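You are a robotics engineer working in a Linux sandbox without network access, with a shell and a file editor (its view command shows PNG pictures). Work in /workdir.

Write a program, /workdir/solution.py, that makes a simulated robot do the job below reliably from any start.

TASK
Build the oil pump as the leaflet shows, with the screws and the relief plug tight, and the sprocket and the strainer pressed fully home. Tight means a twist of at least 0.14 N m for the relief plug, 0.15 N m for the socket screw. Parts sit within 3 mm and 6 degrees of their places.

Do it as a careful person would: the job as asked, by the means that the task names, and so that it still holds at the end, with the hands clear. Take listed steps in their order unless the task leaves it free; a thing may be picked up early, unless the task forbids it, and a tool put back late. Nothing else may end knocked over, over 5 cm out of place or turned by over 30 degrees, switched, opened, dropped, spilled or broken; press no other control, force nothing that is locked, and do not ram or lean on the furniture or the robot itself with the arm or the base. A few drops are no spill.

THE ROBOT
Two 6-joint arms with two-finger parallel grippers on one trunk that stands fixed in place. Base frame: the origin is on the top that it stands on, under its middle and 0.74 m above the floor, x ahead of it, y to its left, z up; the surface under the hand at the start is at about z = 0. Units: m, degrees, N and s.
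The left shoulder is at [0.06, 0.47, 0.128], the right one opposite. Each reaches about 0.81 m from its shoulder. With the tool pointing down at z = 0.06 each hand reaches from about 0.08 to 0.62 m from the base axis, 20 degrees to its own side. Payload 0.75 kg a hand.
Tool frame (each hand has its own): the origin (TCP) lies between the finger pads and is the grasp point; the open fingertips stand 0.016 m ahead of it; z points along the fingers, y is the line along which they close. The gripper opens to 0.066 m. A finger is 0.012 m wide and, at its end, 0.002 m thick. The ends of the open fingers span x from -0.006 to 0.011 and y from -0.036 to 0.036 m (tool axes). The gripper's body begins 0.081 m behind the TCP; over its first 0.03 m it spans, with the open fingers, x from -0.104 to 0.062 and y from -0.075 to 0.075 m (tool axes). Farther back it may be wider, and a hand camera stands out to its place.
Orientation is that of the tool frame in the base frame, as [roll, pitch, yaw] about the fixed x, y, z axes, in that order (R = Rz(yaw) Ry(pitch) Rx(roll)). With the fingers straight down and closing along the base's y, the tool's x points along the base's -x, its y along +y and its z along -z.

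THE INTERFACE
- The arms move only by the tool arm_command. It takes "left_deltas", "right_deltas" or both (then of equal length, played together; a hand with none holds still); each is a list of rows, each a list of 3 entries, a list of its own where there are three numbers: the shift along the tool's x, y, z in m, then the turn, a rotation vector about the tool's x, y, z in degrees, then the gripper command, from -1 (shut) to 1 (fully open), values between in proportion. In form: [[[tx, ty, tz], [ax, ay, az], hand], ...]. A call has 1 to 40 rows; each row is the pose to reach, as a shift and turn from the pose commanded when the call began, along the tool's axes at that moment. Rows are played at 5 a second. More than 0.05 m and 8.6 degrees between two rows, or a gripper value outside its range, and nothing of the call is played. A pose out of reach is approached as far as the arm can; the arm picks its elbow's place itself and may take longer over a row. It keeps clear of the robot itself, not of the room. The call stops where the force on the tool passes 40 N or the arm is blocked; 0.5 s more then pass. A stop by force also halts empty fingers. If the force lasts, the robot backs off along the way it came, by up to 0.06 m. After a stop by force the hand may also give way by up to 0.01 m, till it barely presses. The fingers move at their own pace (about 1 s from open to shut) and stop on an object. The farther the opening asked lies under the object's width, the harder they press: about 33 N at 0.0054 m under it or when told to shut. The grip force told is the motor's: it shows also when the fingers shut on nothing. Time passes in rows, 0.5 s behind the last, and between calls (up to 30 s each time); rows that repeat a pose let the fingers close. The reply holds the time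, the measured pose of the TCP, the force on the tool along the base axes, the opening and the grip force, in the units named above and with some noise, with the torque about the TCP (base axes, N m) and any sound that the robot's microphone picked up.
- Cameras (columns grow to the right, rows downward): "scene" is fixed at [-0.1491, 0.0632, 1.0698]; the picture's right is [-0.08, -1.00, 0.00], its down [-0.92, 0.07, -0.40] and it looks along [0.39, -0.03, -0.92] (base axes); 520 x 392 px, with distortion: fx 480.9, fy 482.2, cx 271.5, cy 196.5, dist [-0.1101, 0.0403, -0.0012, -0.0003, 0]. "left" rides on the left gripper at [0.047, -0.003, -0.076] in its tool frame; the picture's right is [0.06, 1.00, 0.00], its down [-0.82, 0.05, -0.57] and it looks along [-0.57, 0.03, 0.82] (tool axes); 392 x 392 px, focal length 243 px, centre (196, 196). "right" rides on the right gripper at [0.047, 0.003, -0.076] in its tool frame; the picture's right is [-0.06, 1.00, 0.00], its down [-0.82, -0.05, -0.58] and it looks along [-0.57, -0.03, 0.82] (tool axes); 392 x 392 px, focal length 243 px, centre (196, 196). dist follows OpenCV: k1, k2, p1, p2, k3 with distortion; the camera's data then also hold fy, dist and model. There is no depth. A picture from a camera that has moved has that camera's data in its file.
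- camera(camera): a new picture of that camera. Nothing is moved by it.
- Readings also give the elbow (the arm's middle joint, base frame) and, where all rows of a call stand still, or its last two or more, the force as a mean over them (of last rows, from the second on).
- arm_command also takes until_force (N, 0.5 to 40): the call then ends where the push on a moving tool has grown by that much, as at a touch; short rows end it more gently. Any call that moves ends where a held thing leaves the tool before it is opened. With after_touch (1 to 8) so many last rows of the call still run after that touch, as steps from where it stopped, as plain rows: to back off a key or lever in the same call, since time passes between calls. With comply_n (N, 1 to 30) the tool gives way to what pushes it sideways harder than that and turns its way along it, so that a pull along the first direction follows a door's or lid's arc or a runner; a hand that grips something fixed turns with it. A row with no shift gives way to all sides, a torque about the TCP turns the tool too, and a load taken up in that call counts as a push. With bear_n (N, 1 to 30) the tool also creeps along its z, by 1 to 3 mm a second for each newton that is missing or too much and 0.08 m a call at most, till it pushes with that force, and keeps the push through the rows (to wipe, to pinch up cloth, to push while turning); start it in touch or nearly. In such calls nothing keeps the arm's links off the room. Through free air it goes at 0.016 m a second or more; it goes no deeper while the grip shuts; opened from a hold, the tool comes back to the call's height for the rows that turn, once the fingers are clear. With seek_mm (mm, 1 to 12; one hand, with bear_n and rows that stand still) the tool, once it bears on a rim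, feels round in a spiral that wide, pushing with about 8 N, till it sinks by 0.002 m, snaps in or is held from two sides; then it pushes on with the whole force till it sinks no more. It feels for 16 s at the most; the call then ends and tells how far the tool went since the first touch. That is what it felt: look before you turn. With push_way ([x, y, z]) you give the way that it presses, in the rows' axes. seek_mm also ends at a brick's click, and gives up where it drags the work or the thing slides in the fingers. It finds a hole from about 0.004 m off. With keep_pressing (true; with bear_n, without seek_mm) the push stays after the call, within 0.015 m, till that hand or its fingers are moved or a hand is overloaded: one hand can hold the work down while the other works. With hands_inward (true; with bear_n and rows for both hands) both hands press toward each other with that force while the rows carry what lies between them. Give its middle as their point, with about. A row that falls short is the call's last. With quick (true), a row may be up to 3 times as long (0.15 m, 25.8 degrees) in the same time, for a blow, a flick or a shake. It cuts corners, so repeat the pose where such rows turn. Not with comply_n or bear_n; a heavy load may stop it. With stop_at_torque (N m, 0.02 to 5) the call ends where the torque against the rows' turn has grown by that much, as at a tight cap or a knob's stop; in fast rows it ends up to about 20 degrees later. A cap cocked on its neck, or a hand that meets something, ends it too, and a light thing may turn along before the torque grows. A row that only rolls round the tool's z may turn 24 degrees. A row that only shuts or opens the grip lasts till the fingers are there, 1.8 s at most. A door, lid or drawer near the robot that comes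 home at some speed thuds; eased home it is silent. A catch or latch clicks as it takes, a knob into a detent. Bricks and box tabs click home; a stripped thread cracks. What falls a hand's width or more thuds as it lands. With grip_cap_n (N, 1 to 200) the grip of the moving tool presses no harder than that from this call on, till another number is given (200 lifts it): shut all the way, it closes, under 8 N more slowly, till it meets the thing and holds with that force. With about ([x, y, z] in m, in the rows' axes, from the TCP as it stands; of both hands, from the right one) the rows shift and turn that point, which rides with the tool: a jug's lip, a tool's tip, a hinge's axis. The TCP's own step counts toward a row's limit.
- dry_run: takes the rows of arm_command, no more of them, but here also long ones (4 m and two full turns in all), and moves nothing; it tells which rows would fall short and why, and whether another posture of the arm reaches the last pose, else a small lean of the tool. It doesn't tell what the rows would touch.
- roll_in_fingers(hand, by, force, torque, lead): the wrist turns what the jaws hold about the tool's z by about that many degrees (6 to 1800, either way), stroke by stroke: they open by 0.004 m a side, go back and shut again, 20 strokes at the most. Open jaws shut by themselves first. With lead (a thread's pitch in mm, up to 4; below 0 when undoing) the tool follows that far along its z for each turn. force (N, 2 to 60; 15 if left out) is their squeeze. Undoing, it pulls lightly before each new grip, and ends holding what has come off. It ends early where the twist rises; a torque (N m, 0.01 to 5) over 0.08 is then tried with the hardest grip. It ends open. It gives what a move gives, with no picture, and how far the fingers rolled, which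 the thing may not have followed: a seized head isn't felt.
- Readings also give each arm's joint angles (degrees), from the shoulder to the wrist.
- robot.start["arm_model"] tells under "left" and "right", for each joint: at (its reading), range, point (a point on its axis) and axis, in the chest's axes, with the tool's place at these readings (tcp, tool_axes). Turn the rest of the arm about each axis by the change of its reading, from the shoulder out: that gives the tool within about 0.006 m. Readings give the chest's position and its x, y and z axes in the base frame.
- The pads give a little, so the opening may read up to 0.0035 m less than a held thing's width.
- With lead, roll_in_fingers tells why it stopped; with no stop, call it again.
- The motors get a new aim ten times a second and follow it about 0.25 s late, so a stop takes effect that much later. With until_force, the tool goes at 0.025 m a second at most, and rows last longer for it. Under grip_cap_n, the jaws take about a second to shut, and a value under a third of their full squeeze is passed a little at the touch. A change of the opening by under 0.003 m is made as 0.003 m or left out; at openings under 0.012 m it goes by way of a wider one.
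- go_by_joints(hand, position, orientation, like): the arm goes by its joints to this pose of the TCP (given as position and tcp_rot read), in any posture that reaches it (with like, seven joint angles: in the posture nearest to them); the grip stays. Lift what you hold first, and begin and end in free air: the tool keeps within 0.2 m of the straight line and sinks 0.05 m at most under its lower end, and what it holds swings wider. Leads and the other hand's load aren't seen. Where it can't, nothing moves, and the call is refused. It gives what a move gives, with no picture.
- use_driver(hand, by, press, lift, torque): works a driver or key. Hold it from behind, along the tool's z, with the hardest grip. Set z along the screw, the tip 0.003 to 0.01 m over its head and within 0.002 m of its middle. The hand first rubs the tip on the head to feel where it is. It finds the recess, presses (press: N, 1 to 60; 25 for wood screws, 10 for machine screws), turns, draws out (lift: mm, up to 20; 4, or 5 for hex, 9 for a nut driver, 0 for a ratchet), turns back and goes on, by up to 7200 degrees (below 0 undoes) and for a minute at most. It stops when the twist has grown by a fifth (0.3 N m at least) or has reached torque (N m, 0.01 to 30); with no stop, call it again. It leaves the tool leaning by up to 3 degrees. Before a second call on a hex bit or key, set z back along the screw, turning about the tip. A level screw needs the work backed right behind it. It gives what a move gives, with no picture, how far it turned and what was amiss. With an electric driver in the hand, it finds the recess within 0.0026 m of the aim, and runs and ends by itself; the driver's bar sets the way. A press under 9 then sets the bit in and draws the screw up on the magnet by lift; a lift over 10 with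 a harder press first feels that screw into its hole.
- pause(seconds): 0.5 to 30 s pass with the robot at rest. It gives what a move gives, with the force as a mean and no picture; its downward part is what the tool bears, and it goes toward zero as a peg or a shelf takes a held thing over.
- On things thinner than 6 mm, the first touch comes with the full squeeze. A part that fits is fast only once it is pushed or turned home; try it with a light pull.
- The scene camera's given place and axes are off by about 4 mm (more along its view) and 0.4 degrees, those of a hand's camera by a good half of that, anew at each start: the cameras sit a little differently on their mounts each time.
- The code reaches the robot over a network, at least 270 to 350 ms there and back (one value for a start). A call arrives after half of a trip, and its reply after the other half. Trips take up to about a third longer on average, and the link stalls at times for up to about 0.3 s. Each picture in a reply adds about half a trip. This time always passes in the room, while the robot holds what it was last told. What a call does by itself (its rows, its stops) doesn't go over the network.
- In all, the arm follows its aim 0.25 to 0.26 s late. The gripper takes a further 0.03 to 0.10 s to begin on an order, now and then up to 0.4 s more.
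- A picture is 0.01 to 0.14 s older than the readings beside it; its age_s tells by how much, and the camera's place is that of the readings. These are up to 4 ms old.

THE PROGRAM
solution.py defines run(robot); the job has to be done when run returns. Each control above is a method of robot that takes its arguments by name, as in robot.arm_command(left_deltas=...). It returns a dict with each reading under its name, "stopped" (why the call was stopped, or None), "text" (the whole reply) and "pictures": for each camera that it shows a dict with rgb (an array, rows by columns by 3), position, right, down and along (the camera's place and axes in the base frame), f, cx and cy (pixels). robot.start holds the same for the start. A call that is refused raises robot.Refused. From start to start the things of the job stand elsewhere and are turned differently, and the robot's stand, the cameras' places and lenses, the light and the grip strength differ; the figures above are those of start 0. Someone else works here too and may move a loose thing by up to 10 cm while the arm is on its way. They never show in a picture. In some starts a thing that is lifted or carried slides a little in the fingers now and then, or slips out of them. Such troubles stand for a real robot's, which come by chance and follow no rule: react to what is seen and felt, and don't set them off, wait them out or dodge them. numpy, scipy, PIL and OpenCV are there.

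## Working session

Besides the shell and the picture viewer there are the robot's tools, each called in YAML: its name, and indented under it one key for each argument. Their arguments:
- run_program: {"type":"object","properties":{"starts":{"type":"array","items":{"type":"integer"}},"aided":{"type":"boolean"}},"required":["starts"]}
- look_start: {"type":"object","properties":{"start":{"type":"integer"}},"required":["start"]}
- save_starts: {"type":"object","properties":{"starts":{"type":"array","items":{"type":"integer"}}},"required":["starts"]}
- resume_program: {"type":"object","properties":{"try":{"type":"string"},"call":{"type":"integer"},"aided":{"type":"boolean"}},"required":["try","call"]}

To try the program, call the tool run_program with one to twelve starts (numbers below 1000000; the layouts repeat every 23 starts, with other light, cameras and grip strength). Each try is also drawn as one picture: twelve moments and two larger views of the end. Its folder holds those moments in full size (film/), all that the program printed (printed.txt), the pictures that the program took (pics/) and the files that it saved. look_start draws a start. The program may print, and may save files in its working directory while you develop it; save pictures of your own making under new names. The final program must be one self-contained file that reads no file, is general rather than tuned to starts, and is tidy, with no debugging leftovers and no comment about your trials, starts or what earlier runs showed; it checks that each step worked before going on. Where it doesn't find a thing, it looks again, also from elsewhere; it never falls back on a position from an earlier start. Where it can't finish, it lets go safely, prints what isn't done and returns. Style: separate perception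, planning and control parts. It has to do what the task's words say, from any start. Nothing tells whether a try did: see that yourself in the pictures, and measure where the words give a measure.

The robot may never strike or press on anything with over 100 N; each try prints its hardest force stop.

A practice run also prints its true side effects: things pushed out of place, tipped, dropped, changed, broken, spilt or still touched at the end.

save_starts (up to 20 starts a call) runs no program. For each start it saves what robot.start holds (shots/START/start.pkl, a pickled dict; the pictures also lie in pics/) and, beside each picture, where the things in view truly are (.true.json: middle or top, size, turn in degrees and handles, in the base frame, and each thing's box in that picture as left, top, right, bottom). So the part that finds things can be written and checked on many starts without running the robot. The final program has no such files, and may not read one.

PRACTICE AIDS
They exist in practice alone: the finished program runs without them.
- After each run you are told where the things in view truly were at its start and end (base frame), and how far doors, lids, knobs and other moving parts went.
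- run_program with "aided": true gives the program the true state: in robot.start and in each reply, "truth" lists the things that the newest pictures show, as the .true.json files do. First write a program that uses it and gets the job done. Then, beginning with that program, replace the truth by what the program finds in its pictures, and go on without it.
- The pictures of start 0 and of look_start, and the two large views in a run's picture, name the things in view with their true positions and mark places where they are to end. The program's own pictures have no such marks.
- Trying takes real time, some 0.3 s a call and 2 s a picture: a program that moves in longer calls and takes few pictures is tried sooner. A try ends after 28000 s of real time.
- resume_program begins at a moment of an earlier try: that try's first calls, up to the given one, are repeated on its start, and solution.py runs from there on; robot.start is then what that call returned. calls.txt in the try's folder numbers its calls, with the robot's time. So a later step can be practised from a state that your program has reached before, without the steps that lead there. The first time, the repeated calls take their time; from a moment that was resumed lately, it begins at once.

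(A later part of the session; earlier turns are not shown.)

```bash
cd /workdir && ls src dev && wc -l src/*
```

```text
dev:
an1.py
an10.py
an2.py
an3.py
an4.py
an5.py
an6.py
an7.py
an8.py
an9.py
ba0.py
base0.py
build.sh
cal.py
cal1.py
cal2.py
cal3.py
e1.py
e2.py
e3.py
ed.py
exp1.py
exp10.py
exp11.py
exp12.py
exp13.py
exp14.py
exp15.py
exp16.py
exp17.py
exp18.py
exp19.py
exp2.py
exp20.py
exp21.py
exp3.py
exp4.py
exp5.py
exp6.py
exp7.py
exp8.py
exp9.py
kin.py
leads.py
leads2.py
lg.sh
lib.py
mont.py
rec.py
scrap.py
see.py

src:
00_head.py
10_geom.py
20_shape.py
30_things.py
35_parts.py
40_view.py
45_fit.py
55_bench.py
57_overview.py
60_chain.py
62_calibration.py
65_arm.py
67_eye.py
70_planner.py
80_hand.py
90_job.py
    13 src/00_head.py
   139 src/10_geom.py
    94 src/20_shape.py
   170 src/30_things.py
    70 src/35_parts.py
    87 src/40_view.py
   207 src/45_fit.py
    50 src/55_bench.py
    48 src/57_overview.py
    71 src/60_chain.py
    63 src/62_calibration.py
   232 src/65_arm.py
    47 src/67_eye.py
   192 src/70_planner.py
   341 src/80_hand.py
   180 src/90_job.py
  2004 total
```

```bash
cd /workdir && cat src/00_head.py src/10_geom.py src/20_shape.py src/30_things.py src/35_parts.py
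```

```text
"""Builds the gear oil pump of the leaflet with two soft-jointed arms.

Parts of the program, in order: geometry helpers, shapes of the things, perception, arm control,
planning, and the assembly steps. Lengths are in mm and angles in degrees, except at the robot's interface.
"""
import itertools
from dataclasses import dataclass

import cv2
import numpy as np
from scipy.ndimage import map_coordinates
from scipy.spatial import ConvexHull

# ---------------------------------------------------------------------------------------------------------
# Geometry helpers
# ---------------------------------------------------------------------------------------------------------

UP = np.array([0.0, 0.0, 1.0])


def rotation(vector):
    """Rotation matrix of a rotation vector in degrees."""
    return cv2.Rodrigues(np.radians(np.asarray(vector, float)))[0]


def rotation_vector(R):
    axis = np.array([R[2, 1] - R[1, 2], R[0, 2] - R[2, 0], R[1, 0] - R[0, 1]]) / 2
    sine, cosine = np.linalg.norm(axis), (np.trace(R) - 1) / 2
    if sine < 1e-7:
        return np.degrees(axis if cosine > 0 else cv2.Rodrigues(R)[0].ravel())
    return axis / sine * np.degrees(np.arctan2(sine, cosine))


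def from_angles(roll, pitch, yaw):
    return rotation((0, 0, yaw)) @ rotation((0, pitch, 0)) @ rotation((roll, 0, 0))


def to_angles(R):
    return np.degrees([np.arctan2(R[2, 1], R[2, 2]), -np.arcsin(R[2, 0]), np.arctan2(R[1, 0], R[0, 0])])


def nearest_rotation(M):
    u, _, vt = np.linalg.svd(M)
    return u @ vt


def pose(p=(0, 0, 0), R=None):
    T = np.eye(4)
    T[:3, 3] = p
    if R is not None:
        T[:3, :3] = R
    return T


def flat_pose(x, y, z=0.0, yaw=0.0):
    return pose((x, y, z), rotation((0, 0, yaw)))


def inverse(T):
    return pose(-T[:3, :3].T @ T[:3, 3], T[:3, :3].T)


def apply(T, points):
    return np.asarray(points, float) @ T[:3, :3].T + T[:3, 3]


def shifted(T, shift):
    return pose(T[:3, 3] + shift, T[:3, :3])


def nudged(T, step):
    """The pose shifted by step[:3] and turned about its own origin by step[3:], both in the outer frame."""
    return pose(T[:3, 3] + step[:3], rotation(step[3:]) @ T[:3, :3])


def difference(A, B):
    """The step that takes B to A."""
    return np.r_[A[:3, 3] - B[:3, 3], rotation_vector(A[:3, :3] @ B[:3, :3].T)]


def lever(offset):
    """Turns a step of a body's origin into the step of a point that lies offset from it."""
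    M = np.eye(6)
    M[:3, 3:] = np.radians(np.cross(np.eye(3), offset).T)
    return M


def between(A, B, count):
    """So many poses in even steps from A to B, without A."""
    return [nudged(A, difference(B, A) * (k + 1) / count) for k in range(count)]


def pointing_down(yaw, pitch=0.0):
    """The tool's axes with the fingers down, leaning forward by pitch; its camera is on the side away from yaw."""
    return rotation((0, 0, yaw)) @ rotation((0, -pitch, 0)) @ np.diag([-1.0, 1.0, -1.0])


def yaw_of(T):
    return np.degrees(np.arctan2(T[1, 0] - T[0, 1], T[0, 0] + T[1, 1]))


def tilt_of(T):
    return np.degrees(np.arccos(np.clip(T[2, 2], -1, 1)))


def wrapped(angle, period=360.0):
    return (angle + period / 2) % period - period / 2


def nearest_look_alike(T, before, symmetry):
    """Of the level poses that look the same, the one that is turned most like the one before."""
    if before is None:
        return T
    turn = wrapped(yaw_of(T) - yaw_of(before), symmetry) if symmetry else 0.0
    return flat_pose(*T[:3, 3], yaw_of(before) + turn)


def heading(angle):
    return np.array([np.cos(np.radians(angle)), np.sin(np.radians(angle)), 0.0])


def unit(v):
    return v / np.maximum(np.linalg.norm(v, axis=-1, keepdims=True), 1e-9)


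def arc(x, y, r, start=0.0, end=360.0, count=None):
    """Points on a circle's arc, counterclockwise."""
    count = count or max(3, int(abs(end - start) / 360 * max(24, 3 * r)) + 1)
    a = np.radians(np.linspace(start, end, count))
    return np.c_[x + r * np.cos(a), y + r * np.sin(a)]


def rectangle(hx, hy, r=0.0, x=0.0, y=0.0):
    """A closed counterclockwise outline with corners of radius r."""
    corners = [arc(x + sx * (hx - r), y + sy * (hy - r), r, a, a + 90, 7 if r else 1)
               for sx, sy, a in ((1, 1, 0), (-1, 1, 90), (-1, -1, 180), (1, -1, 270))]
    return np.vstack(corners + [corners[0][:1]])


def box_surface(low, high, spacing):
    steps = [np.linspace(a, b, int(np.ceil((b - a) / spacing)) + 1) for a, b in zip(low, high)]
    grid = np.stack(np.meshgrid(*steps), -1).reshape(-1, 3)
    return grid[((grid == low) | (grid == high)).any(1)]


def toothed(count, flank):
    """The closed outline of a wheel with a tooth on its x axis; a flank is (radius, half width) from root to tip."""
    flank = np.asarray(flank, float)
    tooth = np.vstack([flank * (1, -1), flank[::-1]])
    return np.vstack([tooth @ rotation((0, 0, 360 * k / count))[:2, :2].T for k in range(count)] + [tooth[:1]])


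# ---------------------------------------------------------------------------------------------------------
# Shapes: what a thing hides, and which of its edges show in which colour channel
# ---------------------------------------------------------------------------------------------------------

BRIGHT, BLUE, RED, GOLD, GREEN, ANY = range(6)
NEAR_SIDE, ALL_ROUND, FAR_SIDE = -1, 0, 1


class Shape:
    """A rigid thing as convex solids, edge samples and upright cylinder walls, in its own frame.

    An edge sample has a point, a tangent, an outward direction, a colour channel, a sign that is +1 where
    the channel is higher on the inner side, and the side of the thing, as seen, on which it shows.
    """

    def __init__(self):
        self.solids = []
        self.samples = np.zeros((0, 12))
        self.walls = []

    def hull(self, points):
        points = np.asarray(points, float)
        planes = np.unique(ConvexHull(points).equations.round(4), axis=0)
        self.solids.append((points, planes))
        return self

    def prism(self, outline, z0, z1):
        return self.hull([(x, y, z) for x, y in outline for z in (z0, z1)])

    def cylinder(self, x, y, r, z0, z1):
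        return self.prism(arc(x, y, r, count=17), z0, z1)

    def edge(self, outline, z, channel, sign, spacing=2.0, count=None, shows=ALL_ROUND):
        """Samples a level edge whose inner side lies to the left."""
        outline = np.asarray(outline, float)
        steps = np.diff(outline, axis=0)
        along = np.r_[0, np.cumsum(np.linalg.norm(steps, axis=1))]
        count = count or max(2, int(along[-1] / spacing))
        s = (np.arange(count) + 0.5) / count * along[-1]
        points = np.c_[np.interp(s, along, outline[:, 0]), np.interp(s, along, outline[:, 1]), np.full(count, z)]
        tangent = np.c_[unit(steps[np.searchsorted(along, s) - 1]), np.zeros(count)]
        rows = np.c_[points, tangent, np.cross(tangent, UP), np.tile((channel, sign, shows), (count, 1))]
        self.samples = np.vstack([self.samples, rows])
        return self

    def line(self, a, b, outward, channel, sign, count):
        """Samples a straight edge that runs in any direction."""
        a, b = np.asarray(a, float), np.asarray(b, float)
        points = a + (np.arange(count)[:, None] + 0.5) / count * (b - a)
        rest = np.tile([*unit(b - a), *outward, channel, sign, 0], (count, 1))
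        self.samples = np.vstack([self.samples, np.c_[points, rest]])
        return self

    def ring(self, x, y, r, z, channel, sign, count=24, shows=ALL_ROUND):
        return self.edge(arc(x, y, r, count=3 * count + 1), z, channel, sign, count=count, shows=shows)

    def hole(self, x, y, r, z, count=20):
        return self.ring(x, y, r, z, BRIGHT, -1, count)

    def wall(self, x, y, r, z0, z1, channel, sign):
        self.walls.append((x, y, r, z0, z1, channel, sign))
        return self

    def corners(self):
        return np.vstack([points for points, _ in self.solids])

    def edges_from(self, eye):
        """All edge samples, with the outlines that the round walls have from this point of view."""
        rows = [self.samples]
        for x, y, r, z0, z1, channel, sign in self.walls:
            to_eye = eye[:2] - (x, y)
            bearing = np.degrees(np.arctan2(to_eye[1], to_eye[0]))
            spread = np.degrees(np.arccos(min(r / max(np.linalg.norm(to_eye), 1e-6), 1.0)))
            for side in (-1, 1):
                out = heading(bearing + side * spread)
                for z in np.linspace(z0, z1, max(3, int((z1 - z0) / 1.2))):
                    rows.append([[x + r * out[0], y + r * out[1], z, *UP, *out, channel, sign, 0]])
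        return np.vstack(rows)

    def hides(self, eye, points):
        """Which of the points lie behind or inside the thing, all in its own frame."""
        hidden = np.zeros(len(points), bool)
        rays = points - eye
        for _, planes in self.solids:
            height = planes[:, :3] @ eye + planes[:, 3]
            rate = rays @ planes[:, :3].T
            rate[np.abs(rate) < 1e-9] = 1e-9
            crossing = -height / rate
            enter = np.where(rate < 0, crossing, 0.0).max(axis=1)
            leave = np.where(rate > 0, crossing, 1.0).min(axis=1)
            hidden |= np.maximum(enter, 0.0) < np.minimum(leave, 1.0) - 1e-4
        return hidden


# ---------------------------------------------------------------------------------------------------------
# The things of the job, each in its own frame: origin under its middle, z up
# ---------------------------------------------------------------------------------------------------------

PLATE_TOP, BODY_TOP, POCKET_FLOOR, COLLAR_TOP, TRAY_TOP = 8.0, 51.5, 27.0, 63.5, 14.7
SHAFT_AT, IDLER_AT, STRAINER_AT, RELIEF_AT = (0, 16), (0, -16), (0, 78), (0, -78)
DOWELS_AT = [(-31, 16), (31, -16)]
SCREWS_AT = [(29, 45), (-29, -45), (-29, 45), (29, -45)]


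def body_shape():
    """The pump body on its blue plate."""
    s = Shape().prism(rectangle(70, 115), 0, PLATE_TOP).prism(rectangle(42, 58, 12.3), PLATE_TOP, POCKET_FLOOR)
    s.edge(rectangle(69.8, 114.7), 0, BLUE, 1, 3.0).edge(rectangle(69.8, 114.7), PLATE_TOP, BLUE, 1, 3.0, shows=FAR_SIDE)
    for x in (-58, 58):
        for y in (-103, 103):
            s.cylinder(x, y, 7.2, PLATE_TOP, 15.5).ring(x, y, 8.3, 9.0, BLUE, -1, 16)
    flank = np.vstack([[(19, -58)], arc(29.7, -45.7, 12.3, 270, 360), arc(29.7, 45.7, 12.3, 0, 90), [(19, 58)]])
    lobe = np.vstack([[(16, 58)], arc(0, 78, 16, 0, 180), [(-16, 58)]])
    for side in (1, -1):
        s.prism(flank * side, PLATE_TOP, BODY_TOP - 1).prism(rectangle(19, 11, y=47) * side, PLATE_TOP, BODY_TOP - 1)
        s.prism(lobe * side, PLATE_TOP, BODY_TOP).edge(lobe * side, PLATE_TOP, BLUE, -1, 3.0)
        s.edge(flank * side, BODY_TOP, BRIGHT, 1).edge(flank * side, PLATE_TOP, BLUE, -1, 3.0)
        s.edge(arc(*SHAFT_AT, 19.9, -25, 205) * side, BODY_TOP, BRIGHT, -1)
    for x, y in SCREWS_AT + DOWELS_AT:
        s.hole(x, y, 4.05, BODY_TOP, 16)
    s.edge(lobe, BODY_TOP, BRIGHT, 1).hole(*STRAINER_AT, 8.45, BODY_TOP, 24)
    s.cylinder(*RELIEF_AT, 15, BODY_TOP, COLLAR_TOP).ring(*RELIEF_AT, 15.1, COLLAR_TOP, BRIGHT, 1, 30)
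    return s


def tray_shape(half_width):
    s = Shape().prism(rectangle(90, half_width), 0, 3.6).prism(rectangle(70, half_width), 0, TRAY_TOP)
    s.edge(rectangle(90, half_width), 0, RED, 1, 2.5)
    for side in (1, -1):
        end = np.array([(72, -half_width), (90, -half_width), (90, half_width), (72, half_width)])
        s.edge(end * side, 3.6, RED, 1, 2.5, shows=FAR_SIDE)
        s.edge(np.array([(67, half_width), (-67, half_width)]) * side, TRAY_TOP, RED, 1, 2.5, shows=FAR_SIDE)
        s.cylinder(80 * side, 0, 7.2, 0, 11).ring(80 * side, 0, 8.3, 4.6, RED, -1)
    return s


def rod_shape(length):
    return Shape().cylinder(0, 0, 6, 0, length).ring(0, 0, 5.95, length - 1.4, BRIGHT, 1).ring(0, 0, 5.9, 0.7, ANY, 0)


def with_teeth(shape, z):
    outline = toothed(9, [(11.95, 2.8), (15.5, 2.7), (18.3, 1.4)])
    return shape.cylinder(0, 0, 17, z, z + 24).edge(outline, z + 23.8, BRIGHT, 1, count=135)


def pin_shape():
    return rod_shape(37).wall(0, 0, 5.9, 3, 35, ANY, 0)


def drive_gear_shape():
    return with_teeth(rod_shape(92).wall(0, 0, 5.9, 50, 88, ANY, 0), 13)


def idler_gear_shape():
    return with_teeth(Shape(), 0).hole(0, 0, 5.95, 23.6)


def dowel_shape():
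    s = Shape().cylinder(0, 0, 4, 0, 24).wall(0, 0, 3.9, 3, 22, ANY, 0)
    return s.ring(0, 0, 3.6, 22.9, ANY, 0, 16, shows=FAR_SIDE).ring(0, 0, 3.9, 0.7, ANY, 0, 16)


def piston_shape():
    return Shape().cylinder(0, 0, 7, 0, 22).ring(0, 0, 7.1, 21.3, BRIGHT, 1).ring(0, 0, 7, 0.5, ANY, 0)


def spring_shape():
    return Shape().cylinder(0, 0, 6, 0, 21).ring(0, 0, 5.9, 20.5, GREEN, 1, shows=FAR_SIDE).wall(0, 0, 6.1, 12, 20, GREEN, 1)


def plug_shape():
    head = arc(0, 0, 13.8, count=7)
    return Shape().cylinder(0, 0, 7, 0, 6).prism(head, 6, 19).edge(head, 18.9, BRIGHT, 1, count=48)


def cover_shape():
    rib = np.array([(-3.1, 2), (-3.1, -41), (3.1, -41), (3.1, 2)])
    s = Shape().prism(rectangle(42, 58, 12), 0, 9.2).edge(rectangle(41.9, 57.6, 11.9), 9.2, BRIGHT, 1, count=150)
    for x, y in SCREWS_AT:
        s.hole(x, y, 4.5, 9.2, 16)
    for x, y in DOWELS_AT:
        s.hole(x, y, 4.3, 9.2, 16)
    s.cylinder(*SHAFT_AT, 13.6, 9.2, 26.7).ring(*SHAFT_AT, 13.6, 26.6, BRIGHT, 1, 30).hole(*SHAFT_AT, 6.2, 26.6)
    return s.prism(rib, 9.2, 18.3).edge(rib, 18.3, BRIGHT, 1, count=30).edge(rib, 9.2, BRIGHT, -1, count=30)


def screw_shape():
    s = Shape().cylinder(0, 0, 4, 0, 20).cylinder(0, 0, 6.5, 20, 28).ring(0, 0, 3.9, 0.7, ANY, 0, 16)
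    return s.ring(0, 0, 6.5, 27.5, BRIGHT, 1).hole(0, 0, 3.1, 27.5, 12)


def seal_shape():
    return Shape().cylinder(0, 0, 12, 0, 9).ring(0, 0, 12.3, 6.5, RED, 1, 30).ring(0, 0, 5.9, 6.5, RED, -1)


def sprocket_shape():
    s, teeth = Shape().cylinder(0, 0, 24, 0, 6), toothed(18, [(23.2, 3), (27.2, 1)])
    s.edge(teeth, 5.7, GOLD, -1, count=108, shows=FAR_SIDE).edge(teeth, 0.3, GOLD, -1, count=108, shows=NEAR_SIDE)
    return s.cylinder(0, 0, 12.8, 6, 18).ring(0, 0, 12.8, 17.6, BRIGHT, 1, shows=NEAR_SIDE).hole(0, 0, 6.05, 17.6)


def strainer_shape():
    s = Shape().cylinder(0, 0, 8, 0, 68).wall(0, 0, 7.9, 22, 64, ANY, 0).ring(0, 0, 11, 15.6, BRIGHT, 1)
    return s.cylinder(0, 0, 25, 68, 80).ring(0, 0, 25.1, 80, BRIGHT, 1, 48).ring(0, 0, 25, 67.8, ANY, 0, 48)


def key_shape():
    return Shape().cylinder(0, 0, 5, 0, 106).prism(rectangle(9, 40), 104, 125)


def leaflet_shape():
    """The leaflet on its stand, from the middle of its lower edge, leaning back along x."""
    s = Shape().hull([(x, y, z) for x, z in ((0, 0), (147, 266), (195, 0)) for y in (-210, 210)])
    for side in (1, -1):
        s.line((0, 210 * side, 0), (147, 210 * side, 266), (0, side, 0), BRIGHT, 1, 40)
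    s.line((0, -210, 0), (0, 210, 0), (-1, 0, 0), BRIGHT, 1, 60)
    return s.line((147, -210, 266), (147, 210, 266), unit(np.array([147, 0, 266])), BRIGHT, 1, 40)


def trunk_shape(shoulders):
    """The robot's mast and the feet of its arms, with the room that the robot keeps round them."""
    s = Shape().cylinder(0, 0, 55, 0, 80).cylinder(0, 0, 35, 0, 900)
    for x, y, _ in shoulders:
        s.cylinder(x, y, 100, 0, 12).cylinder(x, y, 97, 0, 195)
    return s


FINGER_SECTIONS = np.array([(16, 3.5, 0, 2.2), (14, 7.8, 0.2, 3.6), (-18, 15, 3.4, 17), (-46, 27, 6.5, 24),
                            (-56, 28, 7, 29), (-81, 24, 7, 29)])
FINGERTIP = np.array([0.0, 0.0, 16.0])
GRIPPER_BOXES = [((-22, -78, -115), (22, 78, -81)), ((-120, -22, -150), (-60, 22, -100)),
                 ((38, -14, -90), (62, 14, -70)), ((-35, -35, -230), (35, 35, -120))]


def gripper_points(opening):
    """Points all over the fingers and the gripper's body, in the tool's frame."""
    depths = np.r_[16, 14:-82:-6]
    half, inner, outer = (np.interp(-depths, -FINGER_SECTIONS[:, 0], FINGER_SECTIONS[:, k]) for k in (1, 2, 3))
    fingers = [np.c_[half * across, side * (opening / 2 + face), depths]
               for across in (-1, -0.5, 0, 0.5, 1) for face in (inner, outer) for side in (1, -1)]
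    return np.vstack(fingers + [box_surface(low, high, 14) for low, high in GRIPPER_BOXES])


def fingers_shape(opening):
    """The fingers in the tool's frame."""
    s = Shape()
    for side in (1, -1):
        for first, last in ((0, 2), (2, 3), (3, 5)):
            s.hull([(x, side * (opening / 2 + y), z) for z, half, inner, outer in FINGER_SECTIONS[first:last + 1]
                    for x in (-half, half) for y in (inner, outer)])
    return s


def finger_edges(opening):
    """The edges of the fingers that the hand's camera sees."""
    s = Shape()
    for side in (1, -1):
        for a, b, outward, count in (((7.73, 3.44, 14), (14.31, 16.93, -18), (1, 0, 0.3), 40),
                                     ((-3.13, 0.26, 14), (-20.89, 5.19, -35), (0, -side, 0), 50),
                                     ((2.2, 0.08, 16.23), (-2.2, 0.08, 16.23), (0, -side, 0), 8)):
            s.line(*(np.array([a, b]) + (0, opening / 2, 0)) * (1, side, 1), outward, BRIGHT, -1, count)
    return s


# ---------------------------------------------------------------------------------------------------------
# The parts in the leaflet's order, and how each is held and fitted
# ---------------------------------------------------------------------------------------------------------

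COVER_TOP, SHAFT_TOP, DOWEL_TOP = BODY_TOP + 9.2, 106.0, 65.3
SEATED, LOOSE, HELD, PLACED, STUCK = "in its seat", "loose", "held", "in its place", "stuck over its place"


@dataclass(eq=False)
class Part:
    """Heights are those of the part's foot over the bench; the hold is a point of the part, for the fingertips."""

    name: str
    shape: Shape
    seat: tuple               # its tray, and x, y, z and turn in that; None for a part that lies loose
    hold: tuple
    width: float              # between the fingers
    place: tuple              # x and y on the body
    mouths: tuple             # where it enters a hole or meets a pin, from the top down
    let_go: float
    home: float
    pressed_at: tuple = None  # the opening of the fingers that press it home, and the height where they end
    push: float = 0.0         # N, for a press fit
    snaps: bool = False
    squeeze: float = 200.0    # N, at most
    grasp_period: float = 0   # the fingers close along its x, or multiples of this from it; 0 for any way
    period: float = 0         # the turns in which it fits; 0 for any
    symmetry: float = 0       # the turn after which it looks the same; 0 if it is round
    lead: float = 0.0         # of its thread
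    turned_at: float = 0.0    # the height on it of the fingertips that turn it
    tight: float = 0.0        # N m

    def __post_init__(self):
        self.where = SEATED if self.seat else LOOSE
        self.pose = self.information = None
        self.height = self.shape.corners()[:, 2].max()
        self.sinks = self.pressed_at is not None and self.pressed_at[1] > self.home + self.height + 2
        self.failed_holds = []


def list_parts():
    parts = [
        Part("idler pin", pin_shape(), ("left", 45, -25, 4), (0, 0, 29), 12, IDLER_AT, (POCKET_FLOOR,), 16, 14, (0, 51)),
        Part("drive gear", drive_gear_shape(), ("left", 45, 30, 4, -90), (0, 0, 72), 12, SHAFT_AT,
             (BODY_TOP - 13, POCKET_FLOOR), 16, 14, (0, SHAFT_TOP), symmetry=40),
        Part("idler gear", idler_gear_shape(), None, (0, 0, 17), 36, IDLER_AT, (BODY_TOP,), 36.5, POCKET_FLOOR,
             (16, BODY_TOP), grasp_period=20, period=40, symmetry=40)]
    for number, (seat, place) in enumerate(zip((-48, -8), DOWELS_AT), 1):
        parts.append(Part(f"dowel {number}", dowel_shape(), ("left", seat, -30, 4), (0, 0, 17.5), 8, place,
                          (BODY_TOP,), 41.3, 41.3, (0, DOWEL_TOP), push=30))
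    parts += [
        Part("relief piston", piston_shape(), ("right", 20, 36, 4), (0, 0, 17), 14, RELIEF_AT, (COLLAR_TOP,), 49, 14,
             (0, COLLAR_TOP)),
        Part("relief spring", spring_shape(), ("right", 20, 0, 4), (0, 0, 16), 12, RELIEF_AT, (COLLAR_TOP,), 50, 36,
             (0, COLLAR_TOP), squeeze=10),
        Part("relief plug", plug_shape(), ("right", -30, -38, 9, -60), (0, 0, 11), 24, RELIEF_AT, (COLLAR_TOP,), 62, 58,
             grasp_period=60, symmetry=60, lead=1.35, turned_at=11, tight=0.14),
        Part("cover", cover_shape(), None, (*SHAFT_AT, 14), 27.5, (0, 0), (SHAFT_TOP, DOWEL_TOP), BODY_TOP + 0.5,
             BODY_TOP, (16, BODY_TOP + 26.7), grasp_period=180, period=360, symmetry=360)]
    for number, (seat, place) in enumerate(zip(((-48, 36), (-14, 36), (-48, 0), (-14, 0)), SCREWS_AT), 1):
        parts.append(Part(f"screw {number}", screw_shape(), ("right", *seat, 4), (0, 0, 21.5), 13, place,
                          (COVER_TOP,), BODY_TOP - 2, 42, lead=1.25, turned_at=23.5, tight=0.15))
    return parts + [
        Part("shaft seal", seal_shape(), None, (0, 0, 2.5), 24, SHAFT_AT, (SHAFT_TOP,), 79.4, 79.4, (16, 88.4), push=22),
        Part("sprocket", sprocket_shape(), None, (0, 0, 8), 25.6, SHAFT_AT, (SHAFT_TOP,), 89.3, 89.3, (16, 107.3),
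             push=35, snaps=True, symmetry=20),
        Part("strainer", strainer_shape(), ("left", -45, 30, 4), (0, 0, 69), 50, STRAINER_AT, (BODY_TOP,), 38, 38,
             (24, 118), push=35, snaps=True)]
```

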